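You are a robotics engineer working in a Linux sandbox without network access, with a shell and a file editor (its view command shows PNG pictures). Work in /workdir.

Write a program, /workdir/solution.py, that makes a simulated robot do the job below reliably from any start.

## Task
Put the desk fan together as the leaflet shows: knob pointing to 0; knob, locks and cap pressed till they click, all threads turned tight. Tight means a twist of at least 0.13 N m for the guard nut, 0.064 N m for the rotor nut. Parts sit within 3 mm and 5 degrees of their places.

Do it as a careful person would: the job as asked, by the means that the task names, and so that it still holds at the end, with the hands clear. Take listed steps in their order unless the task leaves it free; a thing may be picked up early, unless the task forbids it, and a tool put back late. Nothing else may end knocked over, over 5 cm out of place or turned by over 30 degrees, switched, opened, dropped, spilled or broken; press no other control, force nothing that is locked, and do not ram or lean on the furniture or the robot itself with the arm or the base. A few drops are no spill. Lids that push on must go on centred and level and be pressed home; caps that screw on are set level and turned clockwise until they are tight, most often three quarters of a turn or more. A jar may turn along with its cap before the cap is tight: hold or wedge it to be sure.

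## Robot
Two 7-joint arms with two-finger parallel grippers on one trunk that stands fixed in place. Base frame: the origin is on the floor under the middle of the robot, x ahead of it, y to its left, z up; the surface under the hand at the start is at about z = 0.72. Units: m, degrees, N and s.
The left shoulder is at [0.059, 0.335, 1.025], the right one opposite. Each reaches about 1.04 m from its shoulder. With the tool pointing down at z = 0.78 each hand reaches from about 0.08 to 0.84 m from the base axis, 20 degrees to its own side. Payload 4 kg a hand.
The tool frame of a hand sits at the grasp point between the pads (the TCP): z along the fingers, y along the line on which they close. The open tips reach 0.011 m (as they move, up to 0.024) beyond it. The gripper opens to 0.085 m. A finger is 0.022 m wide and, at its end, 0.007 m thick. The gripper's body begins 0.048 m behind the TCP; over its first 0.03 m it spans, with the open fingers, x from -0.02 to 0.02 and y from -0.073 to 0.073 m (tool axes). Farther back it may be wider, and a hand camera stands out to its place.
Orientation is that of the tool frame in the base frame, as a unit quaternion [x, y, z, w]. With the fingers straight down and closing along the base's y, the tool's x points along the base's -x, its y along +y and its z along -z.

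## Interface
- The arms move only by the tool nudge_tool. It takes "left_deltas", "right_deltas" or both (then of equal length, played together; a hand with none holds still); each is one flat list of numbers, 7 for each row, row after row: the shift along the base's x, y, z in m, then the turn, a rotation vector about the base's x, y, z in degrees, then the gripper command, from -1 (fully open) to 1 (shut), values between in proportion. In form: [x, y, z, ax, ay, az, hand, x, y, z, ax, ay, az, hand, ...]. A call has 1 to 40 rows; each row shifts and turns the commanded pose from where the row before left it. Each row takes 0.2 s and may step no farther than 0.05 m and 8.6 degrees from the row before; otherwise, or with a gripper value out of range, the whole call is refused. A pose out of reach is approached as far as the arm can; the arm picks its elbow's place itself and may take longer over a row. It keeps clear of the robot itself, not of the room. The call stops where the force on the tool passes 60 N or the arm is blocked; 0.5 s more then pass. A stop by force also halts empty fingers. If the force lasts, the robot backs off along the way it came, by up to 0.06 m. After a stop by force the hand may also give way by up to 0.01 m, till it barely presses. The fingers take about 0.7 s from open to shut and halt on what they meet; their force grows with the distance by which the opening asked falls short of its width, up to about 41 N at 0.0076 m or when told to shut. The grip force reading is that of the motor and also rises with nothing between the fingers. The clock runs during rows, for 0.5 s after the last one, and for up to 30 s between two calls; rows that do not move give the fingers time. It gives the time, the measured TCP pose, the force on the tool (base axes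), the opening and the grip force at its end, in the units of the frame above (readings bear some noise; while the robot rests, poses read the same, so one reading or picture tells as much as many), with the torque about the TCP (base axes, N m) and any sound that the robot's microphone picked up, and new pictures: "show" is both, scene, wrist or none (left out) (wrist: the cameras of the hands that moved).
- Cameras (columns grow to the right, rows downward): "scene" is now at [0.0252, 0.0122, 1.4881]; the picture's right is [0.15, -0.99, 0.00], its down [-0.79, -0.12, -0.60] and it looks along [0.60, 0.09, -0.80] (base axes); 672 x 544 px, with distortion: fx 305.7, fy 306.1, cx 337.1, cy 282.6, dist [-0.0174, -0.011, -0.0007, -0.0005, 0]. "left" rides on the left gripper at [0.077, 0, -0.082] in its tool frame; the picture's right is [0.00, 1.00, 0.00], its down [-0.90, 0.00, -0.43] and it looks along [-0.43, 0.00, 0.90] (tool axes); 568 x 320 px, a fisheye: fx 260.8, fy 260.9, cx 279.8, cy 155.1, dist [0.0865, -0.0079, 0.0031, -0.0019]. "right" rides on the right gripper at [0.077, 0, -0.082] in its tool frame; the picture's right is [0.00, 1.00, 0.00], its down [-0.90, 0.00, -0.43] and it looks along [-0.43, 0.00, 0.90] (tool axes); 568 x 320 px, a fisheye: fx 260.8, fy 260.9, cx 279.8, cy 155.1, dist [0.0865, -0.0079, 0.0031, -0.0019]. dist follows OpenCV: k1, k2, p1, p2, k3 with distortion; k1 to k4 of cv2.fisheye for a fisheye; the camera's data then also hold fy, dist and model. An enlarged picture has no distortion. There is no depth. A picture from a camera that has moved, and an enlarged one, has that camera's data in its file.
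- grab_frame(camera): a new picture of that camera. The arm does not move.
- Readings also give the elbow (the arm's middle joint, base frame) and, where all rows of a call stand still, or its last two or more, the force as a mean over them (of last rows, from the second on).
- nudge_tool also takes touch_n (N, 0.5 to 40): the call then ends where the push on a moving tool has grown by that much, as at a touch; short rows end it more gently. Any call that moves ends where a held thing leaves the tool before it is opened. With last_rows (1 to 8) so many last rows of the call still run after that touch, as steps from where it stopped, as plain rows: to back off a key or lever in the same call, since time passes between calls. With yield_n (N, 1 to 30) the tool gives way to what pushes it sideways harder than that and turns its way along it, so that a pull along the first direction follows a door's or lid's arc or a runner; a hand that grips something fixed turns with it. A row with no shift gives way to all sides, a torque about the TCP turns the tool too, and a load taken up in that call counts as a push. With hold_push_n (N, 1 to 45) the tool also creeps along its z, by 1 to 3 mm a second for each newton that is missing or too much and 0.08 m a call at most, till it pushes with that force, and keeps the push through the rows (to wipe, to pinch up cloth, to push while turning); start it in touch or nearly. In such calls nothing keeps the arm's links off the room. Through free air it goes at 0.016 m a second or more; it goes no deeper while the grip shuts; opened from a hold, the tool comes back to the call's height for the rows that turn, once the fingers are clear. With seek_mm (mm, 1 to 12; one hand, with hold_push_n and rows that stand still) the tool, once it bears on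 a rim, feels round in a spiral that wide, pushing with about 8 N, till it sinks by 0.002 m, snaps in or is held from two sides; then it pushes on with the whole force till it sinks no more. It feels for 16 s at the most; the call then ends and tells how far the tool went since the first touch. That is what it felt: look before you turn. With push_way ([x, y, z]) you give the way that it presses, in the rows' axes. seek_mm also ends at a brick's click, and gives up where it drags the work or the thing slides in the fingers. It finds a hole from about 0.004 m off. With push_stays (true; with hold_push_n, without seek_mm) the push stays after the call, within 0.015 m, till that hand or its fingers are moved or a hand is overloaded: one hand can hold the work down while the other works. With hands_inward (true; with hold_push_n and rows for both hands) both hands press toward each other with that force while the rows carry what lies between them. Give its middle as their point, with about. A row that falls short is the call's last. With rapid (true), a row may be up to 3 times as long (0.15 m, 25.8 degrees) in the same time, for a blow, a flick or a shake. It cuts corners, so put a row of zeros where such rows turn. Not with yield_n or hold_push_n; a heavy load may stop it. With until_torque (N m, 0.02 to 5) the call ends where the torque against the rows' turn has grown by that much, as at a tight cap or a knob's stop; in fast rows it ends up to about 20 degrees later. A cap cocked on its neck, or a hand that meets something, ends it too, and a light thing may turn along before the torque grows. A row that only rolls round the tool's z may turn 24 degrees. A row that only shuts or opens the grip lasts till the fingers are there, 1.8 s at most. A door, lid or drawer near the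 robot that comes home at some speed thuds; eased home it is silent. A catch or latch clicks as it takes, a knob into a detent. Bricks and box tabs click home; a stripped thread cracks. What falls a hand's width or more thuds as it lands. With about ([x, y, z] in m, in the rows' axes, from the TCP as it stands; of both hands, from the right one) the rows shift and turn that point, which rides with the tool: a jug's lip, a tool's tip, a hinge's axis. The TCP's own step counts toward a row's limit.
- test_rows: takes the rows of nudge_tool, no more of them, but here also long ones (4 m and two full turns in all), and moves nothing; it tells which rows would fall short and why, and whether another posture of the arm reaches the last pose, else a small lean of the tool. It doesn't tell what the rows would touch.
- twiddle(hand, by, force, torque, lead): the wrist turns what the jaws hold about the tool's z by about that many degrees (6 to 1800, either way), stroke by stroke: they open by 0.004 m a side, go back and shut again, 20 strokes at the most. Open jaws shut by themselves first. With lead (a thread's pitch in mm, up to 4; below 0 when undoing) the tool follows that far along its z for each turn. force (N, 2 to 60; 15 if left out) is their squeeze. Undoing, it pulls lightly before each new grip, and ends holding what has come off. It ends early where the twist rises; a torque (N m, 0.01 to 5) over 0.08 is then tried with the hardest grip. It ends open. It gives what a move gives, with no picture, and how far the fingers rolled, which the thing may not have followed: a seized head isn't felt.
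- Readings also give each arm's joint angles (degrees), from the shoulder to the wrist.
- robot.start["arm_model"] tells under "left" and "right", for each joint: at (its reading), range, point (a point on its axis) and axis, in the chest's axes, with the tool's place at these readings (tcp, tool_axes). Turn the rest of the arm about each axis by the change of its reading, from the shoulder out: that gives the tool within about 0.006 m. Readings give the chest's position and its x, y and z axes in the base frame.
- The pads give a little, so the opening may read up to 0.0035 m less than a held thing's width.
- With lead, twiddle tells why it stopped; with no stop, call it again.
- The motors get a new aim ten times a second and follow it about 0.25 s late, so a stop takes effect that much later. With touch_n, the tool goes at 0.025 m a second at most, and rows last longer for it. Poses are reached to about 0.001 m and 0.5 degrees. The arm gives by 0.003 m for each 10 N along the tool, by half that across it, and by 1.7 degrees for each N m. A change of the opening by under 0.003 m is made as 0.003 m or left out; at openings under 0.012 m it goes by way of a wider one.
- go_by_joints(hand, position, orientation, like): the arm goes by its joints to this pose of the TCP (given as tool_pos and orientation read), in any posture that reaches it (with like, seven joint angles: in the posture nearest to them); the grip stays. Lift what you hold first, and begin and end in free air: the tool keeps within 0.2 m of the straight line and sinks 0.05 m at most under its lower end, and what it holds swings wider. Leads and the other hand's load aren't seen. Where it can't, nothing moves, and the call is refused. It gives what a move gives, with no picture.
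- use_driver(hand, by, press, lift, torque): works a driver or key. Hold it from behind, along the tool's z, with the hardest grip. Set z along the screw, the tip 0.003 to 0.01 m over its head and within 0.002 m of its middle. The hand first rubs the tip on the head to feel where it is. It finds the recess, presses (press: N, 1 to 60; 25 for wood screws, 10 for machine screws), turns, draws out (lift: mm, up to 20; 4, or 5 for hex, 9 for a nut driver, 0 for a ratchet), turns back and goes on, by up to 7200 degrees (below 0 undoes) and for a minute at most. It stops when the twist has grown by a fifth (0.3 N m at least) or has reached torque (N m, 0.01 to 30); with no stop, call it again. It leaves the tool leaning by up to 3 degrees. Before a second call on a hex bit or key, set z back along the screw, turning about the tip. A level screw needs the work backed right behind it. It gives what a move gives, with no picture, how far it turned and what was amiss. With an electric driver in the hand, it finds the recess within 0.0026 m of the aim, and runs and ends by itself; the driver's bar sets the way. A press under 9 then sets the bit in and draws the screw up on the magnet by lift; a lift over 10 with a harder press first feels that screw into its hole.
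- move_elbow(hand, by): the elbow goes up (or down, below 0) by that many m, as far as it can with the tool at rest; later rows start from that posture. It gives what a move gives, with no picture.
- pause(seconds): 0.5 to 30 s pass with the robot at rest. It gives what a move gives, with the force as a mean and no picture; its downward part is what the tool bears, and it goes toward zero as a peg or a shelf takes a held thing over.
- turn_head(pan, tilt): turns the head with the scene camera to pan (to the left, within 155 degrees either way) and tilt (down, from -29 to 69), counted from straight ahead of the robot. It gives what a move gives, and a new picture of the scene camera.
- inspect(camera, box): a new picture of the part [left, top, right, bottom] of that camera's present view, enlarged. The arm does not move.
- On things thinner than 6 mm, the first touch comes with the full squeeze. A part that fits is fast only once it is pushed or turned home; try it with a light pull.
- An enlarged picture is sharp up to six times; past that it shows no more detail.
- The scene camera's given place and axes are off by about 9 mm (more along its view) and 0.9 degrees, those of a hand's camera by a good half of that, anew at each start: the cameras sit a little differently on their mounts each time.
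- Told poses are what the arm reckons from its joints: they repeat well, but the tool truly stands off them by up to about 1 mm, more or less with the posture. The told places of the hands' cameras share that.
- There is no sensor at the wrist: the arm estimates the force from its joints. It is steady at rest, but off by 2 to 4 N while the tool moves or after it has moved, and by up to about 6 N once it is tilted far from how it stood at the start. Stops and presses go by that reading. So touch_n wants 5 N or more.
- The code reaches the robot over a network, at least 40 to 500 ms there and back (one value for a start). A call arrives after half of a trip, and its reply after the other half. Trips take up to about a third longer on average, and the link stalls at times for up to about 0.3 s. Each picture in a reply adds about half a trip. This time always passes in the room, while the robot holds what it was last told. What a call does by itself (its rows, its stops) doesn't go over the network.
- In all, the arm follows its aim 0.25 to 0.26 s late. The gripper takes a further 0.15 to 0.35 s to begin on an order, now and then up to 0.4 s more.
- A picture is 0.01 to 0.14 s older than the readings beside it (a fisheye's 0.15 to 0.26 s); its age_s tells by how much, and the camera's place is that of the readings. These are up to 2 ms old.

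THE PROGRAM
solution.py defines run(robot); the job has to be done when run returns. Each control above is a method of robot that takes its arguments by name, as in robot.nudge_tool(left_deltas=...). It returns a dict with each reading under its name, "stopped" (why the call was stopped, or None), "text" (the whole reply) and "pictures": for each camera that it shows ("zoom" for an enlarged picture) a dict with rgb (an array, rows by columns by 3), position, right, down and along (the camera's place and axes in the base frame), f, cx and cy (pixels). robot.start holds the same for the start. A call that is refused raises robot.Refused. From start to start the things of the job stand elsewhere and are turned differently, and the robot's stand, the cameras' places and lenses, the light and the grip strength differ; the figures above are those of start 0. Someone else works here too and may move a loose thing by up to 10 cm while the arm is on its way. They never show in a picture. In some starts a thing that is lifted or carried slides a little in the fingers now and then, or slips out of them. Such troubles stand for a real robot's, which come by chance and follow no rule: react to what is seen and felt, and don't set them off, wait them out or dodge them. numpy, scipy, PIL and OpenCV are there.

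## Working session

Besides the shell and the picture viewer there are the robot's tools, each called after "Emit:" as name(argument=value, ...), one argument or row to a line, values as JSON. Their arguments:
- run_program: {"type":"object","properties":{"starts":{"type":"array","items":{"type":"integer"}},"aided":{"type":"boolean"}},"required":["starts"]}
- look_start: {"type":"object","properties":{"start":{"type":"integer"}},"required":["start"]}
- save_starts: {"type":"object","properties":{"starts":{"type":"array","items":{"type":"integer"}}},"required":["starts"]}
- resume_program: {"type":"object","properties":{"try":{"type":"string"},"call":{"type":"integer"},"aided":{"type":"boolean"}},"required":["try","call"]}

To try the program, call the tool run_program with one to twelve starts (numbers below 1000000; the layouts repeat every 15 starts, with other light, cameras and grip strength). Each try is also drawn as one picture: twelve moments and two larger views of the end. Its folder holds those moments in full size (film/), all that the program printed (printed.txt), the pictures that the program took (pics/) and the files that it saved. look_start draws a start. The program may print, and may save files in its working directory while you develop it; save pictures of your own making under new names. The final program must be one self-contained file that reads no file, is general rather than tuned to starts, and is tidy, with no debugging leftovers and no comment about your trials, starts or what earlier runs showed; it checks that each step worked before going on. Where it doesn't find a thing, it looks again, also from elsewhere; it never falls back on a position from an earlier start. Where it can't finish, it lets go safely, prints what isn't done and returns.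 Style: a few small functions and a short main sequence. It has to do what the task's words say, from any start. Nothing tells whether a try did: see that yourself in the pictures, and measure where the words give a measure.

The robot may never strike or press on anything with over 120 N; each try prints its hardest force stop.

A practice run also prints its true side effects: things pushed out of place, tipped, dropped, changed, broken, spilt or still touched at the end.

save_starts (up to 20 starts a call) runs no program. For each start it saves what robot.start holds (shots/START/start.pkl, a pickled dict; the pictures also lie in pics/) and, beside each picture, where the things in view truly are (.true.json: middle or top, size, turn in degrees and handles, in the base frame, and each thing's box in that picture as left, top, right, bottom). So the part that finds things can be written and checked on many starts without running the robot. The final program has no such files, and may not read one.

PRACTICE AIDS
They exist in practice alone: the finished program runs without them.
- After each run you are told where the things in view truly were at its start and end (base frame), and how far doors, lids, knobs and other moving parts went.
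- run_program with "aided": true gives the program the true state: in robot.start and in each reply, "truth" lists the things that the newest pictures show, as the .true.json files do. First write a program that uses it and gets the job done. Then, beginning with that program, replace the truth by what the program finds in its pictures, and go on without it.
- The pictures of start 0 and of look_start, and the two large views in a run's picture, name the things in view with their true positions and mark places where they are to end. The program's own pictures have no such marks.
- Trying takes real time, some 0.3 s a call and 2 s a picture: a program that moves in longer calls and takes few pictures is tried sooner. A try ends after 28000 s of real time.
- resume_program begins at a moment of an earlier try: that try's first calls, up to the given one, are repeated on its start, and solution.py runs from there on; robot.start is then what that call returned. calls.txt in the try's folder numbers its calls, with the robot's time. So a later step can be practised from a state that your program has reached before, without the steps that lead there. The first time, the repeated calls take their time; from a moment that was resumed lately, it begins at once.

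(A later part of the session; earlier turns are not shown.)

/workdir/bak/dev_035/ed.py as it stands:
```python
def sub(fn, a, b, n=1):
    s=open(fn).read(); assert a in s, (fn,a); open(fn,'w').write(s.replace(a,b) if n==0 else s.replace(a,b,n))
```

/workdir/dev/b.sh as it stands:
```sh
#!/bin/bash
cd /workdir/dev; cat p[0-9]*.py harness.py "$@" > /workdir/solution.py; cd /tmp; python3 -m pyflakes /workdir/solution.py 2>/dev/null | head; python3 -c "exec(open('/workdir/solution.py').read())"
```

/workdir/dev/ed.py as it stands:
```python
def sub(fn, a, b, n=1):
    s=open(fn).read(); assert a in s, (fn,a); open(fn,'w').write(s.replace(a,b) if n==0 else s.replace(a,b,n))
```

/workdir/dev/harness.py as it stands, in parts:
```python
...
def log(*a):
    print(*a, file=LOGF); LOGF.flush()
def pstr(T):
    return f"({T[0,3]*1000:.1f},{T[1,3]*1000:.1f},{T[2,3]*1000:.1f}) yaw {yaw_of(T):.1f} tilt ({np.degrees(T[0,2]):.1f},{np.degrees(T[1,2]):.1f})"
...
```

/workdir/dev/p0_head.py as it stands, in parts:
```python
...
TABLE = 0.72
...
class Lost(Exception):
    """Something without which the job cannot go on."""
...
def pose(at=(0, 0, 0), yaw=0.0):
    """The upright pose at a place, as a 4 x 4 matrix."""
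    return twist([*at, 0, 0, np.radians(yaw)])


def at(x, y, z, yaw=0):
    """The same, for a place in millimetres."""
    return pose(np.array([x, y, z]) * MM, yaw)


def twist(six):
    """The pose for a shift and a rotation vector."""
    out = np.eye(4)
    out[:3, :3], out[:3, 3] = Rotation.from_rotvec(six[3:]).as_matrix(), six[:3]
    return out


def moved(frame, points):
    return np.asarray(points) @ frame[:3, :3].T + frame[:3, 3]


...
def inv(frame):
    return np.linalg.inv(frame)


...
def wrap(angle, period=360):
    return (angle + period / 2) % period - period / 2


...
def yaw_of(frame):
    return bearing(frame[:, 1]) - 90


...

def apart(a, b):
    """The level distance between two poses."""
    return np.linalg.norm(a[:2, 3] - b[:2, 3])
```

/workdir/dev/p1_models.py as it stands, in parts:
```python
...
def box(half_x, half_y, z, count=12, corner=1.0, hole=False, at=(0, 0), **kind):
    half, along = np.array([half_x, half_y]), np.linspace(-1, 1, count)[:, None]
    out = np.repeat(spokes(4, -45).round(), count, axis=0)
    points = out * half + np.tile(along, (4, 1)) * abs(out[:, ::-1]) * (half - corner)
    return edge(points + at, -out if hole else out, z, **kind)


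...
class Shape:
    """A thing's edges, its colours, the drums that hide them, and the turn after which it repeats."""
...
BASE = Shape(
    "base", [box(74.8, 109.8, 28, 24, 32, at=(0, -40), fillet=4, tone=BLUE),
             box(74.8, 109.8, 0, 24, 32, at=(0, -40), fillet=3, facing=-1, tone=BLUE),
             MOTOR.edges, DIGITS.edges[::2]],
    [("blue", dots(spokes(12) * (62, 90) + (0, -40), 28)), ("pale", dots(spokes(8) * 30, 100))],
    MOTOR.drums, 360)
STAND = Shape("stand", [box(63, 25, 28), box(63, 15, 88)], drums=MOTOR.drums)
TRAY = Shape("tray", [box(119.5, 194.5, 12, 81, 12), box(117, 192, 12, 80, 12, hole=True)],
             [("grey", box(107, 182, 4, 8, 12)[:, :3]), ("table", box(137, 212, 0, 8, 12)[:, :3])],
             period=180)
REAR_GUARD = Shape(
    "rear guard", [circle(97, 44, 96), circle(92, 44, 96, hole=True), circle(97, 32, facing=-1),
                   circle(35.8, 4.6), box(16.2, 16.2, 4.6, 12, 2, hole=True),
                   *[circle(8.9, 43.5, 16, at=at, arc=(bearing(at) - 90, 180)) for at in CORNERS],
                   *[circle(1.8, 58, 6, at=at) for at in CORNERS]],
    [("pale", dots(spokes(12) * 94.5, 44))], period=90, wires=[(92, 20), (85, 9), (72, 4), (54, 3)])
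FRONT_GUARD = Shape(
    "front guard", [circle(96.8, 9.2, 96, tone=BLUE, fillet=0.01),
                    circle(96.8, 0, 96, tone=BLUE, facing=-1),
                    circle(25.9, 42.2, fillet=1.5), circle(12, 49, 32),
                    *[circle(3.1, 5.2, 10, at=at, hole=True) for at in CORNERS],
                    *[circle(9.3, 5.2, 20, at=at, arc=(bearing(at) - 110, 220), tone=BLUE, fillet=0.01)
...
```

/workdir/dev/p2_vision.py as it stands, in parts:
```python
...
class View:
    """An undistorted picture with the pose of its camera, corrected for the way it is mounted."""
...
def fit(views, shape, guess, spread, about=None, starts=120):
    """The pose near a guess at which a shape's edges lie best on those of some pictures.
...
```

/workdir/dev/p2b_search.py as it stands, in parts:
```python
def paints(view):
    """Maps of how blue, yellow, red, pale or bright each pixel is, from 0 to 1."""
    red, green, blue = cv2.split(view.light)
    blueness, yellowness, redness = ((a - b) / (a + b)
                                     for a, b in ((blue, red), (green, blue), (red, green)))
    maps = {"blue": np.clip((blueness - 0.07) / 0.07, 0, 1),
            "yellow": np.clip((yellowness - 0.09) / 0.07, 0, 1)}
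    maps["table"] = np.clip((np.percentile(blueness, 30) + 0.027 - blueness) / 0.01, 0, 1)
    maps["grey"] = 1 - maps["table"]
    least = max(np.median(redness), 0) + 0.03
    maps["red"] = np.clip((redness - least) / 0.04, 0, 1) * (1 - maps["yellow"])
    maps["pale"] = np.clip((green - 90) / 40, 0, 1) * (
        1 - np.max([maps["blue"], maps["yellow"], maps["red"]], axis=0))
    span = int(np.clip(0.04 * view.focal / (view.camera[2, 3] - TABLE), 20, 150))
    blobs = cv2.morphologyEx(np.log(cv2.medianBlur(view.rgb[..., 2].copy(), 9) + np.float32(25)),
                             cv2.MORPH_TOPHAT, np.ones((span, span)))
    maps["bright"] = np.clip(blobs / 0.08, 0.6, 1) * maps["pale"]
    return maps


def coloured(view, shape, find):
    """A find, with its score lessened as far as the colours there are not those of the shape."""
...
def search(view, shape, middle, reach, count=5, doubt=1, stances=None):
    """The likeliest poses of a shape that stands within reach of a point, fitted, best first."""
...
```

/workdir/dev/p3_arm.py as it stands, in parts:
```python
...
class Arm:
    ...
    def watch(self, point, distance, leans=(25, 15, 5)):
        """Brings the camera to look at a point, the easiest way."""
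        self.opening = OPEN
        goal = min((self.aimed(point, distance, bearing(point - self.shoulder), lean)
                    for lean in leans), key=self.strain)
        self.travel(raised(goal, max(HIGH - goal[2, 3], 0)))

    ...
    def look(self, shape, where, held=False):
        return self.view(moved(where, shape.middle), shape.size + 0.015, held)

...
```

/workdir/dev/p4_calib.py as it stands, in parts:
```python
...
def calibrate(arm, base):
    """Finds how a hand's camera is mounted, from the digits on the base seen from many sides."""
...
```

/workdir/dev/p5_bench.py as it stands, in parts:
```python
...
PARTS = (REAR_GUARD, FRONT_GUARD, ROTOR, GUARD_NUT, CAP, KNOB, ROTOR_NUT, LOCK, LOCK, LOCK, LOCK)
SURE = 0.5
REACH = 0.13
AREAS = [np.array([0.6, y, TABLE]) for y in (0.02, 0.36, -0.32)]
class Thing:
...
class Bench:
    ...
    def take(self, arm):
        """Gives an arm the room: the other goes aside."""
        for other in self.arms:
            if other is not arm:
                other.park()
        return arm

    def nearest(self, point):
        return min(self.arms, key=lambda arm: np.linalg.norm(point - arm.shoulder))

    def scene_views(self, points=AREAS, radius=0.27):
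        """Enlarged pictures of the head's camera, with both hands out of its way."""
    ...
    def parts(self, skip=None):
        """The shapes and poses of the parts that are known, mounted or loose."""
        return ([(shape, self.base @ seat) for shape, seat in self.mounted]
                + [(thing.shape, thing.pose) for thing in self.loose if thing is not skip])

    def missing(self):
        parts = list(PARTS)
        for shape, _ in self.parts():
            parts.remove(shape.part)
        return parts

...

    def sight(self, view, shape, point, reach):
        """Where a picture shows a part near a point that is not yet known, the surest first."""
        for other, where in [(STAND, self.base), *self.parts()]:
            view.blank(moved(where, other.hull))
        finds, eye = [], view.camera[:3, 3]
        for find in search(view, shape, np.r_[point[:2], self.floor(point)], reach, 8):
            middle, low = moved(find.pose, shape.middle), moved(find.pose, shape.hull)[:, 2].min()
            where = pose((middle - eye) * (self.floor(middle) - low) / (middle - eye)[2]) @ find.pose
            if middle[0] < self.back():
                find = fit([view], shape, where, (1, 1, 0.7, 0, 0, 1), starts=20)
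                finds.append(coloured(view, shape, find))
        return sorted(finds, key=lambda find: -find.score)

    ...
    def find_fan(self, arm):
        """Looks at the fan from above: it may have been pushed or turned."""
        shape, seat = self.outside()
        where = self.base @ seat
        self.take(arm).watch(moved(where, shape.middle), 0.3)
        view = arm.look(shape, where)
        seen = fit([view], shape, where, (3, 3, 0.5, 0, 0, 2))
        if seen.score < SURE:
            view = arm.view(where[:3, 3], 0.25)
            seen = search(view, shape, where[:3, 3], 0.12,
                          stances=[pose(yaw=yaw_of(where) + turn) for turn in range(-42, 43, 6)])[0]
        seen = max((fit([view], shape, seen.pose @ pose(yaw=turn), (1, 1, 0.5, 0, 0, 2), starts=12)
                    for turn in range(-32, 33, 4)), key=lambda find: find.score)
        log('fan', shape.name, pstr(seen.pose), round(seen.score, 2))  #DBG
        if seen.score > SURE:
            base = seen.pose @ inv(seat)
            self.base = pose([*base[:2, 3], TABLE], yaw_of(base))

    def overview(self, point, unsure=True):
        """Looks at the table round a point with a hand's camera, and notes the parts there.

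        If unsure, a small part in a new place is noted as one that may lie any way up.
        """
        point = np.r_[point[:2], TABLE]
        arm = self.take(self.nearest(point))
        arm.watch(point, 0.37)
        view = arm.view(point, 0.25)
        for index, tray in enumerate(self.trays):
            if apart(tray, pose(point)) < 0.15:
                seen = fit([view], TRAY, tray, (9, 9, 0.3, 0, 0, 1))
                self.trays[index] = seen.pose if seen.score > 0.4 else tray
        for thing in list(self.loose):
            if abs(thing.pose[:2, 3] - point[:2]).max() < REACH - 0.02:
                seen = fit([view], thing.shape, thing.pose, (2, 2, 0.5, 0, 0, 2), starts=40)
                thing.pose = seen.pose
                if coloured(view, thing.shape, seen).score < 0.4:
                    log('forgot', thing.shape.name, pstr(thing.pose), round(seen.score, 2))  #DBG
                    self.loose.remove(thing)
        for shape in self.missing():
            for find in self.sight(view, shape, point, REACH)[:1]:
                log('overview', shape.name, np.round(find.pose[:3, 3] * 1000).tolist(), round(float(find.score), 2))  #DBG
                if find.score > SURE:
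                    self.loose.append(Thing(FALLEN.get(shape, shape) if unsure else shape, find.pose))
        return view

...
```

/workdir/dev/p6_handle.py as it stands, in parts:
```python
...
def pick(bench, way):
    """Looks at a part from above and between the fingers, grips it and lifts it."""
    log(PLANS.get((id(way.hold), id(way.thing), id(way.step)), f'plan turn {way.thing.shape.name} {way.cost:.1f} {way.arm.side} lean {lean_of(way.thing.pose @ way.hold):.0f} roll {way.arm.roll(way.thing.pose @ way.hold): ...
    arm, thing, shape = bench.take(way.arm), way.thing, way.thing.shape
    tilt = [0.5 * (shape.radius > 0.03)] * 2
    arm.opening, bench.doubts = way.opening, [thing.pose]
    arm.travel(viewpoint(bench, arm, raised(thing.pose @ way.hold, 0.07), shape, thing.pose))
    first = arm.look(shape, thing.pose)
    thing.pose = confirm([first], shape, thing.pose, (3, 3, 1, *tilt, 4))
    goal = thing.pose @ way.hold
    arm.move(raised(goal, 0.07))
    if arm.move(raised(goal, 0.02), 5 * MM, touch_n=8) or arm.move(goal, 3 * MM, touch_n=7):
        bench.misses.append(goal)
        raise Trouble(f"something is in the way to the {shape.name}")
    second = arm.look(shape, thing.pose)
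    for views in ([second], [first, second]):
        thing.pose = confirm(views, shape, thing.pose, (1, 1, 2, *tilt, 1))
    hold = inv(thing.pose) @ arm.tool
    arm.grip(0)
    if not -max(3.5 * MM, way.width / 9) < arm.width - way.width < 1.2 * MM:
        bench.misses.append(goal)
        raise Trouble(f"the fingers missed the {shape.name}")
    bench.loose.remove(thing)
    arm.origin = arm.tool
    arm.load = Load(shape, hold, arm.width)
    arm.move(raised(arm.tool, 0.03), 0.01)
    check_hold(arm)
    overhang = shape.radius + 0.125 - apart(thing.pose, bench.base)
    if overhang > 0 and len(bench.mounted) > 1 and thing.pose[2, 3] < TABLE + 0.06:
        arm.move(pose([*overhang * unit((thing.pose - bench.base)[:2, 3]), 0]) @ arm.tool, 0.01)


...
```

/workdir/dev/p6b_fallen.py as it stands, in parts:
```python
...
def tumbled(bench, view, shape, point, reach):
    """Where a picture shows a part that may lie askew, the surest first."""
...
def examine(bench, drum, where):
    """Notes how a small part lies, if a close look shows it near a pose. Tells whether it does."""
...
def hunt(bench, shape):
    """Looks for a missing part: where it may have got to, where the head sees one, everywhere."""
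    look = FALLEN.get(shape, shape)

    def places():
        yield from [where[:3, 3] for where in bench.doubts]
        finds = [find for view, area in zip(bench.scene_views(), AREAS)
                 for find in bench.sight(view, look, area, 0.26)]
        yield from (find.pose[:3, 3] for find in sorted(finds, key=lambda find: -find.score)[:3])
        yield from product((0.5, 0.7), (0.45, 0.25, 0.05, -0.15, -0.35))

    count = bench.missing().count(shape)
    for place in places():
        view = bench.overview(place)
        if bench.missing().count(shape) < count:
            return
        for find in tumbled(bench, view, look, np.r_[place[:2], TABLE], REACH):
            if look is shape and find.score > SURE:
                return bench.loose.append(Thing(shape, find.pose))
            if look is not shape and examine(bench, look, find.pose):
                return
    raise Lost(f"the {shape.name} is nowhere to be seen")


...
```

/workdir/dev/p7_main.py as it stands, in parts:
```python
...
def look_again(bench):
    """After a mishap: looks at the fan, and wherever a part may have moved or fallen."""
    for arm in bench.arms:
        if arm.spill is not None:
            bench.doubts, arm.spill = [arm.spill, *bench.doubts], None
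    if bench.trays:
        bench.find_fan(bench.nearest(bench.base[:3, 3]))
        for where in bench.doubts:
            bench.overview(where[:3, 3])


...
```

```bash
cd /workdir/dev; cat > /tmp/ty.py <<'EOF'
import os, glob, json, re, sys
os.chdir('/tmp')
exec(''.join(open(f).read() for f in sorted(glob.glob('/workdir/dev/p[0-6]*.py'))))
def load(f):
    j = json.load(open(f)); j['rgb'] = cv2.imread(f[:-4] + 'png')[..., ::-1].copy(); return j
PLAIN = Shape("tray", [TRAY.edges], period=180)
for d in sorted(glob.glob('/workdir/runs/02[34]_*') + glob.glob('/workdir/runs/036_*')):
    L = open(d + '/log.txt').read()
    gs = [np.array(m.split(), float) for m in re.findall(r'^tray \[([^\]]*)\]', L, re.M)]
    m = re.search(r'scene \[([^\]]*)\]', L)
    fs = [f for f in sorted(glob.glob(d + '/pics/0[0-9][0-9]_zoom.json')) if json.load(open(f))['position'][2] > 1.4][3:5]
    if len(gs) < 2 or len(fs) < 2: continue
    print(d[-12:], end=' ')
    for g, f in zip(gs, fs):
        v = View(load(f), np.array(m.group(1).split(), float) / 1000)
        st = [pose(yaw=y) @ at(0, a, 0) for y in range(0, 360, 2) for a in (75,)]
        fi = search(v, PLAIN, g, 0.04, 8, doubt=3, stances=st)
        o = [x for x in fi if abs(wrap(yaw_of(x.pose) - yaw_of(fi[0].pose))) > 10]
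        rel = moved(inv(fi[0].pose), g) * 1000
        print(f'| {fi[0].pose[0,3]*1000:.0f} {fi[0].pose[1,3]*1000:.0f} {yaw_of(fi[0].pose):.0f} rel {rel[0]:.0f} {rel[1]:.0f} s {fi[0].score:.2f} other {o[0].score if o else 0:.2f}', end=' ')
    print()
EOF
time python3 /tmp/ty.py
```

```text
024_start104 | 585 -169 -90 rel 1 -76 s 0.62 other 0.00 | 583 363 -90 rel -4 -75 s 0.62 other 0.00 
024_start105 | 590 -171 -90 rel -0 -88 s 0.66 other 0.00 | 572 367 -86 rel -1 -87 s 0.72 other 0.00 
024_start106 | 634 -211 -90 rel 0 -74 s 0.57 other 0.00 | 642 303 -93 rel -14 -63 s 0.56 other 0.37 
024_start107 | 645 -231 -86 rel 0 -86 s 0.65 other 0.00 | 612 314 -87 rel -2 -83 s 0.71 other 0.00 
024_start108 | 594 -271 -89 rel -0 -89 s 0.70 other 0.44 | 576 242 -88 rel 2 -89 s 0.76 other 0.00 
024_start109 | 573 -157 -90 rel -0 -91 s 0.73 other 0.37 | 579 362 -88 rel 3 -92 s 0.67 other 0.00 
024_start110 | 638 -171 -90 rel -1 -91 s 0.69 other 0.38 | 636 369 -90 rel 1 -88 s 0.67 other 0.00 
024_start111 | 581 -228 -88 rel 1 -88 s 0.72 other 0.00 | 578 304 -85 rel -1 -87 s 0.73 other 0.00 
024_start112 | 641 -220 -90 rel -3 -59 s 0.63 other 0.00 | 626 306 -90 rel -2 -81 s 0.68 other 0.53 
024_start113 | 580 -313 -90 rel 7 -73 s 0.56 other 0.00 | 595 206 -87 rel -1 -82 s 0.67 other 0.00 
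036_start101 | 588 -270 -90 rel -1 -89 s 0.71 other 0.46 | 584 270 -90 rel -1 -87 s 0.77 other 0.00 
036_start104 | 585 -168 -90 rel 1 -76 s 0.62 other 0.00 | 583 364 -90 rel -4 -75 s 0.61 other 0.00 
036_start105 | 590 -171 -90 rel -0 -88 s 0.66 other 0.47 | 572 368 -86 rel -1 -87 s 0.72 other 0.00 
036_start107 | 649 -231 -86 rel -0 -89 s 0.70 other 0.00 | 612 314 -87 rel -2 -83 s 0.71 other 0.00 
036_start112 | 640 -220 -90 rel -3 -60 s 0.64 other 0.00 | 626 306 -90 rel -2 -83 s 0.68 other 0.53 
036_start113 | 578 -313 -90 rel 10 -71 s 0.57 other 0.00 | 594 203 -87 rel -1 -82 s 0.65 other 0.00 
real	0m28.166s
user	0m26.518s
sys	0m0.679s
```

```bash
cd /workdir/runs; for d in 02[0-4]_* 029* 034* 036_*; do awk -v d=$d '/^plan/{p=$2" "$3; n=0} /^  #/{n++; l=$0} /TROUBLE the part slipped/{print d, p, n, l}' $d/log.txt | sed -E 's/ F=.*w=/ w=/; s/q=\[[^]]*\]//; s/the commanded.*//' | cut -c1-210; done
```

```text
023_start102 front guard 8   #237 766s nudge l  p=[549.6,-167.6,901.8] h=-45.1 w=4.4 g=2.1  stopped in row 6 (left hand): the held thing left the tool; 
024_start104 rotor nut 8   #212 516s nudge l  p=[725.5,278.4,901.4] h=-89.0 w=0.0 g=38.1  heard: thud stopped in row 7 (left hand): the held thing left the tool; 
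024_start105 front guard 9   #254 843s nudge l  p=[506.7,-39.4,958.0] h=-30.9 w=24.4 g=1.9  heard: thud stopped in row 7 (left hand): the held thing left the tool; 
024_start107 lock cost 8   #309 900s nudge r  p=[723.0,-163.2,921.1] h=0.1 w=0.0 g=32.8  heard: thud stopped in row 7 (right hand): the held thing left the tool; 
024_start107 lock cost 8   #401 1124s nudge r  p=[734.6,-218.0,902.1] h=0.3 w=0.0 g=28.8  heard: thud stopped in row 7 (right hand): the held thing left the tool; 
024_start107 lock cost 8   #534 1453s nudge r  p=[676.5,-172.8,836.1] h=0.1 w=0.0 g=33.4  stopped in row 3 (right hand): the held thing left the tool; 
024_start111 knob cost 10   #80 148s nudge r  p=[723.8,-164.1,877.9] h=69.3 w=0.0 g=38.1  stopped in row 6 (right hand): the held thing left the tool; 
029_start111 knob cost 10   #80 146s nudge r  p=[723.8,-163.0,882.0] h=69.3 w=0.0 g=38.6  heard: thud stopped in row 6 (right hand): the held thing left the tool; 
029_start111 front guard 10   #355 944s nudge r  p=[492.2,-230.5,934.8] h=16.4 w=2.8 g=1.7  heard: thud stopped in row 7 (right hand): the held thing left the tool; 
034_start110 turn guard 9   #347 659s nudge l  p=[558.2,364.5,771.4] h=68.6 w=5.6 g=1.4  hardest press of base, trunk or arm so far: 65 N stopped in row 3 (left hand): the held thing left the tool; 
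036_start104 rotor cost 7   #181 483s nudge l  p=[686.2,401.0,792.3] h=15.9 w=30.4 g=0.1  stopped in row 5 (left hand): the held thing left the tool; 
036_start104 rotor nut 8   #235 554s nudge l  p=[724.9,278.9,944.4] h=-89.1 w=0.0 g=37.8  heard: thud stopped in row 10 (left hand): the held thing left the tool; 
036_start105 lock cost 10   #411 1168s nudge r  p=[686.0,-265.1,876.3] h=-80.0 w=0.0 g=31.6  stopped in row 5 (right hand): the held thing left the tool; 
```

```bash
cd /workdir/dev; python3 - <<'EOF'
from ed import sub
s = open('p5_bench.py').read()
a = s.index('    def overview(self')
s = s[:a] + '''    def overview(self, point):
        """A picture of the table round a point. Forgets the parts that are no longer there."""
        point = np.r_[point[:2], TABLE]
        arm = self.take(self.nearest(point))
        arm.watch(point, 0.37)
        view = arm.view(point, 0.25)
        for index, tray in enumerate(self.trays):
            if apart(tray, pose(point)) < 0.15:
                seen = fit([view], TRAY, tray, (9, 9, 0.3, 0, 0, 1))
                self.trays[index] = seen.pose if seen.score > 0.4 else tray
        for thing in list(self.loose):
            if abs(thing.pose[:2, 3] - point[:2]).max() < REACH - 0.02:
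                seen = fit([view], thing.shape, thing.pose, (2, 2, 0.5, 0, 0, 2), starts=40)
                thing.pose = seen.pose
                if coloured(view, thing.shape, seen).score < 0.4:
                    log('forgot', thing.shape.name, pstr(thing.pose), round(seen.score, 2))  #DBG
                    self.loose.remove(thing)
        return view

    def find_base(self):
        """Finds the base and calibrates all cameras on it. Gives the places of both guards."""
        views = self.scene_views()

        def best(shape):
            return max(((find, view) for view, area in zip(views, AREAS)
                        for find in search(view, shape, area, 0.26, doubt=10)),
                       key=lambda pair: pair[0].score)

        found, view = best(BASE)
        self.base = on_table(found.pose)
        for arm in self.arms:
            self.base = calibrate(self.take(arm), self.base)
        self.scene_mount[:3] = (self.base - found.pose)[:3, 3] @ view.told[:3, :3]
        for view in views:
            view.camera = view.told @ twist(self.scene_mount)
        return [on_table(best(guard)[0].pose)[:3, 3] for guard in (FRONT_GUARD, REAR_GUARD)]

    def survey(self):
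        """Finds the base, the trays, each with a guard at one end, and the parts."""
        guards, looks, self.trays = self.find_base(), [], []
        stances = [pose(yaw=yaw) @ at(0, 75, 0) for yaw in range(0, 360, 2)]
        for guard, view in zip(guards, self.scene_views(guards, 0.4)):
            tray = on_table(search(view, TRAY, guard, 0.04, 8, 3, stances)[0].pose)
            log('tray', guard, pstr(tray))  #DBG
            self.trays.append(tray)
            ends = moved(tray, [(0, -0.1, 0), (0, 0.1, 0)])
            views = [self.overview(end) for end in ends]
            self.trays[-1] = fit(views, TRAY, self.trays[-1], (5, 5, 0.3, 0, 0, 1)).pose
            looks += zip(views, ends)
        for shape in PARTS:
            finds = [find for view, end in looks for find in self.sight(view, shape, end, REACH, 4)]
            where, score = max(finds, key=lambda find: find.score, default=(None, 0))
            log('overview', shape.name, np.round(where[:3, 3] * 1000).tolist(), round(float(score), 2), sorted([round(float(f.score), 2) for f in finds if apart(f.pose, where) > 0.02])[-2:])  #DBG
            if score > SURE:
                self.loose.append(Thing(shape, where))
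        log('trays', *map(pstr, self.trays), 'scene', self.scene_mount * 1000, 'missing', [s.name for s in self.missing()])  #DBG
'''
open('p5_bench.py', 'w').write(s)
sub('p5_bench.py', 'def sight(self, view, shape, point, reach):', 'def sight(self, view, shape, point, reach, count=8):')
sub('p5_bench.py', 'reach, 8):', 'reach, count):')
sub('p5_bench.py', '''            base = seen.pose @ inv(seat)
            self.base = pose([*base[:2, 3], TABLE], yaw_of(base))
''', '''            self.base = on_table(seen.pose @ inv(seat))
''')
sub('p0_head.py', '''def apart(a, b):''', '''def on_table(frame):
    return pose([*frame[:2, 3], TABLE], yaw_of(frame))


def apart(a, b):''')
sub('p1_models.py', '''TRAY = Shape("tray", [box(119.5, 194.5, 12, 81, 12), box(117, 192, 12, 80, 12, hole=True)],
             [("grey", box(107, 182, 4, 8, 12)[:, :3]), ("table", box(137, 212, 0, 8, 12)[:, :3])],
             period=180)''', '''TRAY = Shape("tray", [box(119.5, 194.5, 12, 81, 12), box(117, 192, 12, 80, 12, hole=True)])''')
sub('p2b_search.py', '''    maps["table"] = np.clip((np.percentile(blueness, 30) + 0.027 - blueness) / 0.01, 0, 1)
    maps["grey"] = 1 - maps["table"]
''', '')
sub('p6_handle.py', '''    first = arm.look(shape, thing.pose)
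''', '''    first = arm.look(shape, thing.pose)
    bench.loose.remove(thing)
''')
sub('p6_handle.py', '''    bench.loose.remove(thing)
    arm.origin''', '''    arm.origin''')
s = open('p6b_fallen.py').read()
a, b = s.index('    count = bench.missing().count(shape)'), s.index('    raise Lost(f"the {shape.name} is nowhere')
s = s[:a] + '''    for place in places():
        view, place = bench.overview(place), np.r_[place[:2], TABLE]
        upright = [find for find in bench.sight(view, shape, place, REACH)[:1] if find.score > SURE]
        for find in upright + tumbled(bench, view, look, place, REACH):
            if look is shape and find.score > SURE:
                return bench.loose.append(Thing(shape, find.pose))
            if look is not shape and examine(bench, look, find.pose):
                return
''' + s[b:]
open('p6b_fallen.py', 'w').write(s)
sub('p7_main.py', '''    """After a mishap: looks at the fan, and wherever a part may have moved or fallen."""''', '''    """After a mishap: notes where a part has slipped out, and looks at the fan."""''')
sub('p7_main.py', '''        for where in bench.doubts:
            bench.overview(where[:3, 3])
''', '')
EOF
grep -n "period" p*.py | cut -c1-120; ./b.sh
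```

```text
p0_head.py:67:def wrap(angle, period=360):
p0_head.py:68:    return (angle + period / 2) % period - period / 2
p1_models.py:64:    def __init__(self, name, edges, marks=(), drums=((0, 0, 0),), period=0, wires=()):
p1_models.py:66:        self.drums, self.period, self.part = drums, period, self
p1_models.py:71:        self.stances = [pose(yaw=yaw) for yaw in range(0, period or 1, 6 if self.radius > 0.03 else 10)]
p1_models.py:79:                     period=self.period)
p1_models.py:120:                          for figure in FIGURES], drums=[(41, 28, 100)], period=360)
p1_models.py:138:    [("pale", dots(spokes(12) * 94.5, 44))], period=90, wires=[(92, 20), (85, 9), (72, 4), (54, 3)])
p1_models.py:156:    [("blue", dots(spokes(8) * 17.5, 14))], period=30)
p1_models.py:158:                  [("pale", dots(spokes(8) * 7, 16))], period=45)
p1_models.py:163:    period=360)
p2_vision.py:141:    near, far = np.multiply([near, far], [1] * 5 + [shape.period > 0])
p6_handle.py:169:        every = 90 if self.shape.period == 90 else 15
```

```bash
cd /workdir/dev; python3 - <<'EOF'
from ed import sub
sub('p6_handle.py', '''    first = arm.look(shape, thing.pose)
    bench.loose.remove(thing)
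''', '''    first = arm.look(shape, thing.pose)
''')
sub('p6_handle.py', '''    arm.origin''', '''    bench.loose.remove(thing)
    arm.origin''')
sub('p7_main.py', '''    """After a mishap: notes where a part has slipped out, and looks at the fan."""
''', '''    """After a mishap: forgets the part in question unless it is on the fan, and finds the fan."""
    bench.loose = [thing for thing in bench.loose if thing.pose[2, 3] > TABLE + 0.02
                   or all(apart(thing.pose, where) > 0.012 for where in bench.doubts)]
''')
EOF
./b.sh
```

```text
(no output)
```

Emit:
run_program(
  starts=[107,101,114,115,118,123],
  aided=true,
)

```text
start 107: the program ran to its end; ended at 1390 s after 557 calls; force stops 0; side effects: none; picture: runs/037_start107/film.png
truly, at the start (base frame, m): desk fan base middle [0.575, 0.019, 0.798], turned 89.0 degrees; rear fan guard middle [0.528, 0.311, 0.753], turned -88.0 degrees; fan rotor middle [0.724, 0.354, 0.737], turned -43.0 degrees; front fan guard middle [0.552, -0.237, 0.748], turned -87.0 degrees; speed knob middle [0.787, -0.146, 0.732], turned -77.0 degrees; guard nut middle [0.684, 0.229, 0.731], turned -88.0 degrees; rotor nut middle [0.759, 0.232, 0.732], turned -88.0 degrees; guard lock middle [0.74, -0.218, 0.731], turned 35.0 degrees; guard lock middle [0.679, -0.172, 0.731], turned -73.0 degrees; guard lock middle [0.671, -0.227, 0.731], turned 4.0 degrees; guard lock middle [0.731, -0.163, 0.731], turned 162.0 degrees; centre cap middle [0.808, -0.249, 0.73], turned -50.0 degrees; guard draining tray middle [0.64, -0.231, 0.726], turned -87.0 degrees; rotor draining tray middle [0.616, 0.314, 0.726], turned -88.0 degrees; screwdriver middle [0.88, -0.418, 0.731], turned 84.0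 degrees
truly, at the end (base frame, m): desk fan base middle [0.575, 0.02, 0.798], turned 87.0 degrees; rear fan guard middle [0.535, 0.021, 0.849], turned -93.0 degrees; fan rotor middle [0.535, 0.022, 0.855], turned -92.0 degrees; front fan guard middle [0.536, 0.021, 0.888], turned -93.0 degrees; speed knob middle [0.657, 0.016, 0.757], turned 88.0 degrees; guard nut middle [0.535, 0.022, 0.832], turned -58.0 degrees; rotor nut middle [0.535, 0.022, 0.876], turned -78.0 degrees; guard lock middle [0.607, -0.058, 0.877], turned -15.0 degrees; guard lock middle [0.463, 0.1, 0.877], turned -121.0 degrees; guard lock middle [0.614, 0.093, 0.877], turned 45.0 degrees; guard lock middle [0.456, -0.051, 0.877], turned -157.0 degrees; centre cap middle [0.49, -0.012, 0.9], turned 8.0 degrees; cabinet top panel middle [0.534, -0.765, 0.74], turned -94.0 degrees; rotor draining tray middle [0.616, 0.314, 0.726], turned -88.0 degrees; right pink door pivot pin middle [0.708, 0.75, 0.866], slid to -0.0 (shut 0.0, open 0.008)
truly, parts that move: right pink door pivot pin slides from 0 (shut) to 8 (open) mm: -0 at the start, -0 to -0 on the way, -0 at the end; left pink door pivot pin slides from 0 (shut) to 8 (open) mm: -0 at the start, -0 to -0 on the way, -0 at the end; right orange cabinet door turns from 0 (shut) to 150 (open) degrees: 0 at the start, 0 to 0 on the way, 0 at the end; left teal door handle screw turns from 0 (shut) to 720 (open) degrees: -0 at the start, -0 to -0 on the way, -0 at the end; left teal door pivot pin slides from 0 (shut) to 8 (open) mm: -0 at the start, -0 to -0 on the way, -0 at the end
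Trying again: the knob is not where it was.
Trying again: the knob does not sit right.
Trying again: the part slipped out of the fingers.
Giving up: the cap is nowhere to be seen. Not done: cap

start 101: the program ran to its end; ended at 1224 s after 513 calls; force stops 0; side effects: none; picture: runs/037_start101/film.png
truly, at the start (base frame, m): desk fan base middle [0.486, 0.006, 0.798], turned -136.0 degrees; rear fan guard middle [0.502, 0.27, 0.753], turned -90.0 degrees; fan rotor middle [0.7, 0.305, 0.737], turned -45.0 degrees; front fan guard middle [0.502, -0.27, 0.748], turned -90.0 degrees; speed knob middle [0.724, -0.186, 0.732], turned -72.0 degrees; guard nut middle [0.655, 0.182, 0.731], turned -90.0 degrees; rotor nut middle [0.73, 0.182, 0.732], turned -90.0 degrees; guard lock middle [0.581, -0.405, 0.727], turned -100.0 degrees; guard lock middle [0.67, -0.251, 0.731], turned 56.0 degrees; guard lock middle [0.66, -0.378, 0.731], turned 95.0 degrees; guard lock middle [0.65, -0.351, 0.731], turned -90.0 degrees; centre cap middle [0.725, -0.31, 0.73], turned -90.0 degrees; rotor draining tray middle [0.59, 0.27, 0.726], turned -90.0 degrees; guard draining tray middle [0.59, -0.27, 0.726], turned -90.0 degrees
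truly, at the end (base frame, m): desk fan base middle [0.487, 0.007, 0.798], turned -137.0 degrees; rear fan guard middle [0.514, -0.023, 0.849], turned -137.0 degrees; fan rotor middle [0.514, -0.023, 0.855], turned -137.0 degrees; front fan guard middle [0.514, -0.023, 0.888], turned -47.0 degrees; speed knob middle [0.431, 0.067, 0.757], turned -137.0 degrees; guard nut middle [0.514, -0.023, 0.832], turned -59.0 degrees; rotor nut middle [0.514, -0.023, 0.876], turned -122.0 degrees; guard lock middle [0.621, -0.027, 0.877], turned -13.0 degrees; guard lock middle [0.518, 0.084, 0.877], turned 145.0 degrees; guard lock middle [0.407, -0.019, 0.877], turned -178.0 degrees; guard lock middle [0.51, -0.13, 0.877], turned 26.0 degrees; centre cap middle [0.514, -0.023, 0.913], turned -62.0 degrees; cabinet top panel middle [0.484, -0.815, 0.74], turned -94.0 degrees; guard draining tray middle [0.59, -0.27, 0.726], turned -90.0 degrees; rotor draining tray middle [0.59, 0.27, 0.726], turned -90.0 degrees
truly, parts that move: right orange cabinet door turns from 0 (shut) to 150 (open) degrees: 0 at the start, 0 to 0 on the way, 0 at the end
Trying again: the rotor nut is not where it was.
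The fan is put together.

start 114: the program ran to its end; ended at 1301 s after 489 calls; force stops 0; side effects: none; picture: runs/037_start114/film.png
truly, at the start (base frame, m): desk fan base middle [0.562, 0.027, 0.798], turned -102.0 degrees; rear fan guard middle [0.43, 0.267, 0.753], turned -89.0 degrees; fan rotor middle [0.627, 0.306, 0.737], turned -44.0 degrees; front fan guard middle [0.457, -0.264, 0.748], turned -93.0 degrees; speed knob middle [0.682, -0.232, 0.732], turned -93.0 degrees; guard nut middle [0.584, 0.182, 0.731], turned -89.0 degrees; rotor nut middle [0.659, 0.184, 0.732], turned -89.0 degrees; guard lock middle [0.609, -0.192, 0.731], turned -93.0 degrees; guard lock middle [0.583, -0.269, 0.731], turned -81.0 degrees; guard lock middle [0.661, -0.268, 0.731], turned 65.0 degrees; guard lock middle [0.586, -0.222, 0.731], turned -170.0 degrees; centre cap middle [0.706, -0.358, 0.73], turned -144.0 degrees; guard draining tray middle [0.545, -0.269, 0.726], turned -93.0 degrees; rotor draining tray middle [0.518, 0.269, 0.726], turned -89.0 degrees; desk fan leaflet middle [0.866, -0.189, 0.853], turned -91.0 degrees; screwdriver middle [0.78, -0.469, 0.731], turned 84.0 degrees
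truly, at the end (base frame, m): desk fan base middle [0.562, 0.028, 0.798], turned -104.0 degrees; rear fan guard middle [0.602, 0.018, 0.849], turned -104.0 degrees; fan rotor middle [0.601, 0.019, 0.855], turned -103.0 degrees; front fan guard middle [0.602, 0.019, 0.888], turned -104.0 degrees; speed knob middle [0.483, 0.047, 0.757], turned -103.0 degrees; guard nut middle [0.601, 0.018, 0.832], turned 156.0 degrees; rotor nut middle [0.601, 0.018, 0.876], turned -74.0 degrees; guard lock middle [0.657, -0.073, 0.877], turned -124.0 degrees; guard lock middle [0.51, -0.038, 0.877], turned -53.0 degrees; guard lock middle [0.693, 0.074, 0.877], turned 97.0 degrees; guard lock middle [0.546, 0.11, 0.877], turned -169.0 degrees; centre cap middle [0.602, 0.019, 0.913], turned -82.0 degrees; right pink door pivot pin middle [0.608, 0.699, 0.866], slid to -0.0 (shut 0.0, open 0.008); rotor draining tray middle [0.518, 0.269, 0.726], turned -89.0 degrees; guard draining tray middle [0.545, -0.269, 0.726], turned -93.0 degrees; cabinet top panel middle [0.434, -0.815, 0.74], turned -94.0 degrees
truly, parts that move: right pink door pivot pin slides from 0 (shut) to 8 (open) mm: -0 at the start, -0 to -0 on the way, -0 at the end; left pink door pivot pin slides from 0 (shut) to 8 (open) mm: -0 at the start, -0 to -0 on the way, -0 at the end; left orange cabinet door turns from 0 (shut) to 150 (open) degrees: 0 at the start, 0 to 0 on the way, 0 at the end
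The fan is put together.

start 115: the program ran to its end; ended at 1168 s after 508 calls; force stops 0; side effects: none; picture: runs/037_start115/film.png
truly, at the start (base frame, m): desk fan base middle [0.607, -0.009, 0.798], turned 94.0 degrees; rear fan guard middle [0.552, 0.22, 0.753], turned -90.0 degrees; fan rotor middle [0.75, 0.255, 0.737], turned -45.0 degrees; front fan guard middle [0.562, -0.322, 0.748], turned -92.0 degrees; speed knob middle [0.785, -0.316, 0.732], turned -119.0 degrees; guard nut middle [0.705, 0.132, 0.731], turned -90.0 degrees; rotor nut middle [0.78, 0.132, 0.732], turned -90.0 degrees; guard lock middle [0.691, -0.268, 0.731], turned 169.0 degrees; guard lock middle [0.723, -0.316, 0.731], turned 123.0 degrees; guard lock middle [0.731, -0.245, 0.731], turned -96.0 degrees; guard lock middle [0.695, -0.426, 0.731], turned -122.0 degrees; centre cap middle [0.788, -0.413, 0.73], turned 51.0 degrees; rotor draining tray middle [0.64, 0.22, 0.726], turned -90.0 degrees
truly, at the end (base frame, m): desk fan base middle [0.607, -0.009, 0.798], turned 94.0 degrees; rear fan guard middle [0.567, -0.012, 0.849], turned -86.0 degrees; fan rotor middle [0.567, -0.012, 0.855], turned -86.0 degrees; front fan guard middle [0.567, -0.011, 0.888], turned -86.0 degrees; speed knob middle [0.688, -0.003, 0.757], turned 94.0 degrees; guard nut middle [0.567, -0.012, 0.832], turned -66.0 degrees; rotor nut middle [0.567, -0.012, 0.876], turned -71.0 degrees; guard lock middle [0.637, 0.069, 0.877], turned -145.0 degrees; guard lock middle [0.648, -0.082, 0.877], turned 83.0 degrees; guard lock middle [0.486, 0.058, 0.877], turned -150.0 degrees; guard lock middle [0.497, -0.093, 0.877], turned 1.0 degrees; centre cap middle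 [0.567, -0.011, 0.913], turned 128.0 degrees; right pink door pivot pin middle [0.708, 0.649, 0.866], slid to -0.0 (shut 0.0, open 0.008)
truly, parts that move: right pink door pivot pin slides from 0 (shut) to 8 (open) mm: -0 at the start, -0 to -0 on the way, -0 at the end; right orange cabinet door turns from 0 (shut) to 150 (open) degrees: 0 at the start, 0 to 0 on the way, 0 at the end
Trying again: the knob does not sit right.
The fan is put together.

start 118: the program ran to its end; ended at 1279 s after 560 calls; force stops 0; side effects: none; picture: runs/037_start118/film.png
truly, at the start (base frame, m): desk fan base middle [0.604, 0.079, 0.798], turned 0.0 degrees; rear fan guard middle [0.484, 0.372, 0.753], turned -91.0 degrees; fan rotor middle [0.683, 0.402, 0.737], turned -46.0 degrees; front fan guard middle [0.502, -0.17, 0.748], turned -90.0 degrees; speed knob middle [0.734, -0.106, 0.732], turned -130.0 degrees; guard nut middle [0.635, 0.28, 0.731], turned -91.0 degrees; rotor nut middle [0.71, 0.278, 0.732], turned -91.0 degrees; guard lock middle [0.677, -0.105, 0.731], turned 80.0 degrees; guard lock middle [0.674, -0.14, 0.731], turned 52.0 degrees; guard lock middle [0.65, -0.197, 0.731], turned -90.0 degrees; guard lock middle [0.638, -0.267, 0.731], turned -4.0 degrees; centre cap middle [0.707, -0.266, 0.73], turned -96.0 degrees; guard draining tray middle [0.59, -0.17, 0.726], turned -90.0 degrees; rotor draining tray middle [0.572, 0.37, 0.726], turned -91.0 degrees
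truly, at the end (base frame, m): desk fan base middle [0.572, 0.094, 0.798], turned -51.0 degrees; rear fan guard middle [0.603, 0.119, 0.849], turned -141.0 degrees; fan rotor middle [0.603, 0.12, 0.855], turned -51.0 degrees; front fan guard middle [0.602, 0.12, 0.888], turned -51.0 degrees; speed knob middle [0.508, 0.043, 0.757], turned -50.0 degrees; guard nut middle [0.603, 0.12, 0.832], turned 114.0 degrees; rotor nut middle [0.603, 0.12, 0.876], turned -66.0 degrees; guard lock middle [0.709, 0.108, 0.877], turned 105.0 degrees; guard lock middle [0.591, 0.013, 0.877], turned 137.0 degrees; guard lock middle [0.496, 0.131, 0.877], turned -96.0 degrees; guard lock middle [0.614, 0.226, 0.877], turned -25.0 degrees; centre cap middle [0.602, 0.12, 0.913], turned -147.0 degrees; cabinet top panel middle [0.484, -0.715, 0.74], turned -94.0 degrees; rotor draining tray middle [0.572, 0.37, 0.726], turned -91.0 degrees; right pink door pivot pin middle [0.658, 0.799, 0.866], slid to -0.0 (shut 0.0, open 0.008)
truly, parts that move: right pink door pivot pin slides from 0 (shut) to 8 (open) mm: -0 at the start, -0 to -0 on the way, -0 at the end; left pink door pivot pin slides from 0 (shut) to 8 (open) mm: -0 at the start, -0 to -0 on the way, -0 at the end; right orange cabinet door turns from 0 (shut) to 150 (open) degrees: 0 at the start, 0 to 0 on the way, 0 at the end; left teal door pivot pin slides from 0 (shut) to 8 (open) mm: -0 at the start, -0 to -0 on the way, -0 at the end
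Trying again: the rear guard is not where it was.
Trying again: the rotor does not go on.
The fan is put together.

start 123: the program ran to its end; ended at 1322 s after 523 calls; force stops 0; side effects: none; picture: runs/037_start123/film.png
truly, at the start (base frame, m): desk fan base middle [0.603, 0.0, 0.798], turned 77.0 degrees; rear fan guard middle [0.493, 0.237, 0.753], turned -89.0 degrees; fan rotor middle [0.69, 0.277, 0.737], turned -44.0 degrees; front fan guard middle [0.502, -0.27, 0.748], turned -90.0 degrees; speed knob middle [0.728, -0.194, 0.732], turned -113.0 degrees; guard nut middle [0.648, 0.153, 0.731], turned -89.0 degrees; rotor nut middle [0.723, 0.154, 0.732], turned -89.0 degrees; guard lock middle [0.676, -0.285, 0.731], turned 146.0 degrees; guard lock middle [0.627, -0.246, 0.731], turned -69.0 degrees; guard lock middle [0.629, -0.315, 0.731], turned 8.0 degrees; guard lock middle [0.661, -0.409, 0.727], turned 107.0 degrees; centre cap middle [0.725, -0.31, 0.73], turned -90.0 degrees; guard draining tray middle [0.59, -0.27, 0.726], turned -90.0 degrees; rotor draining tray middle [0.581, 0.239, 0.726], turned -89.0 degrees
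truly, at the end (base frame, m): desk fan base middle [0.603, 0.002, 0.798], turned 76.0 degrees; rear fan guard middle [0.564, 0.012, 0.849], turned -104.0 degrees; fan rotor middle [0.564, 0.012, 0.855], turned -104.0 degrees; front fan guard middle [0.563, 0.012, 0.888], turned -104.0 degrees; speed knob middle [0.682, -0.018, 0.757], turned 76.0 degrees; guard nut middle [0.564, 0.012, 0.832], turned 158.0 degrees; rotor nut middle [0.564, 0.012, 0.876], turned -74.0 degrees; guard lock middle [0.656, 0.067, 0.877], turned 178.0 degrees; guard lock middle [0.509, 0.103, 0.877], turned -70.0 degrees; guard lock middle [0.619, -0.08, 0.877], turned 99.0 degrees; guard lock middle [0.472, -0.043, 0.877], turned -130.0 degrees; centre cap middle [0.563, 0.012, 0.913], turned -59.0 degrees; right pink door pivot pin middle [0.658, 0.699, 0.866], slid to -0.0 (shut 0.0, open 0.008); cabinet top panel middle [0.484, -0.815, 0.74], turned -94.0 degrees; guard draining tray middle [0.59, -0.27, 0.726], turned -90.0 degrees
truly, parts that move: right pink door pivot pin slides from 0 (shut) to 8 (open) mm: -0 at the start, -0 to -0 on the way, -0 at the end
Trying again: the knob does not sit right.
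The fan is put together.
```

```bash
cd /workdir/runs; grep -E "^(fan|TROUBLE|landed|===|tightened|plan)" 037_start118/log.txt | sed -n 1,30p | sed -E 's/ tilt \(-?0.0,-?0.0\)//g; s/ strain [0-9. ]*room/ room/' | cut -c1-140; awk '/=== s1/{f=1} /=== s2/{exit} f&&/twidd|until/' 037_start118/log.txt | sed -E 's/q=\[[^]]*\]//' | cut -c1-330; awk '/=== s9/{f=1} f&&/^  #/{print; n++} n>11{exit}' 037_start107/log.txt | sed -E 's/ F=.*w=/ w=/; s/q=\[[^]]*\]//' | cut -c1-150
```

```text
=== survey call 59 t=116
plan knob cost 0.53 right open 42 lean 20 roll -59 59 room 11.4 3.1 seat yaw 0 at (735.6,-106.7,724.0) yaw -129.7
landed knob (0, 0) 0.9 off [ 0.1 -0. ]
fan base (605.1,118.1,719.9) yaw -0.3 0.8
=== s0 call 101 t=204
plan rear guard cost 0.02 left open 20 lean 0 roll -19 12 room 99.9 51.7 seat yaw 0 at (484.1,372.2,724.0) yaw -1.5
TROUBLE the rear guard is not where it was 110
fan base (603.7,118.7,719.9) yaw -0.2 0.82
plan rear guard cost 0.02 left open 20 lean 0 roll -18 12 room 69.9 51.7 seat yaw 0 at (514.2,377.6,723.8) yaw -1.5
landed rear guard (0, 0) 0.5 off [ 0.4 -0.5]
fan rear guard (603.2,119.0,819.7) yaw -0.1 0.8
=== s1 call 144 t=276
plan guard nut cost 0.38 left open 61 lean 0 roll 80 7 room 7.8 4.1 seat yaw -90 at (635.1,280.2,724.0) yaw -0.7
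landed guard nut (0, 0) 8.5 off [0.5 0.1]
tightened (-0.2,-0.0,0.1) yaw -5.9 tilt (-0.1,0.2)
fan rear guard (603.7,119.3,819.8) yaw 34.5 0.63
=== s2 call 180 t=522
plan rotor cost 0.03 left open 56 lean 20 roll 7 26 room 34.7 13.9 seat yaw 0 at (683.2,402.0,724.2) yaw 43.5
landed rotor (0, 0) 23.4 off [-0.1  0.2]
landed rotor (0, 0) 23.6 off [-0.3  0.1]
landed rotor (1.2, 0) 24.5 off [-0.1 -0.3]
landed rotor (-1.2, 0) 23.3 off [1.1 0. ]
landed rotor (0, 1.2) 24.4 off [-0.5 -0.7]
landed rotor (0, -1.2) 24.8 off [-0.5  1.1]
TROUBLE the rotor does not go on 232
fan rear guard (602.7,119.5,819.9) yaw 38.9 0.75
plan rotor cost 0.04 left open 56 lean 20 roll 7 31 room 34.5 13.9 seat yaw 0 at (684.6,403.7,724.1) yaw 43.5
landed rotor (0, 0) -0.3 off [0.  0.1]
fan rear guard (602.7,119.5,819.8) yaw 38.9 0.68
=== s3 call 272 t=651
  #170 383s twidd l {'hand': 'left','by': 1440,'torque': 0.19,'lead': 1.5} p=[603.7,118.8,856.2] h=143.9 F=[-0.2,0.7,1.2] T=[-0.21,-0.03,0.03] w=68.3 g=0.1  fingers rolled: 920.0 strokes: 6
  #171 445s twidd l {'hand': 'left','by': 1440,'torque': 0.19,'lead': 1.5} p=[604.5,118.8,854.9] h=153.7 F=[0.6,0.9,0.9] T=[-0.35,-0.02,0.11] w=68.3 g=0.0  fingers rolled: 710.0 strokes: 5
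  #172 512s twidd l {'hand': 'left','by': 1440,'torque': 0.19,'lead': 1.5} p=[602.8,117.8,850.3] h=-140.8 F=[0.9,0.5,2.2] T=[-0.14,0.13,-0.01] w=68.3 g=0.0  fingers rolled: 557.0 strokes: 7 stopped: the twist at the wrist rose to the torque asked for
  #174 515s nudge l {'hold_push_n': 12,'until_torque': 0.25} p=[603.1,118.1,850.1] h=-141.6 F=[-0.7,0.4,1.1] T=[-0.6,-0.45,-0.39] w=46.4 g=41.1  stopped in row 3 (left hand): the torque grew by the amount asked; the commanded pose is now the measured one
  #484 1238s nudge r  p=[800.2,-248.0,970.1] h=0.2 w=56.3 g=0.0 
  #485 1240s nudge r  p=[799.8,-248.9,821.7] h=-0.2 w=56.3 g=0.0 
  #487 1242s nudge r  p=[798.6,-249.1,821.9] h=0.2 w=56.3 g=0.0 
  #488 1246s nudge r {'touch_n': 8} p=[798.4,-249.7,769.9] h=-0.1 w=56.3 g=0.1 
  #489 1248s nudge r {'touch_n': 7} p=[799.2,-249.3,750.7] h=-0.1 w=56.3 g=0.1 
  #491 1250s nudge r  p=[799.4,-249.2,751.2] h=-0.2 w=41.3 g=40.3 
  #492 1252s nudge r  p=[798.7,-249.3,781.3] h=-0.2 w=41.3 g=40.1 
  #494 1256s nudge r  p=[798.9,-249.3,981.0] h=-0.1 w=41.3 g=40.6 
  #495 1260s nudge r  p=[513.7,4.0,981.8] h=42.6 w=41.3 g=40.0 
  #498 1262s nudge r  p=[529.3,16.0,950.6] h=42.0 w=28.2 g=1.8  stopped in row 4 (right hand): the held thing left the tool; the commanded pose is now
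  #499 1263s nudge l  p=[380.1,499.7,1039.8] h=29.8 w=84.8 g=0.1 
  #500 1265s nudge r  p=[529.3,16.1,950.7] h=42.1 w=35.8 g=0.1 
```

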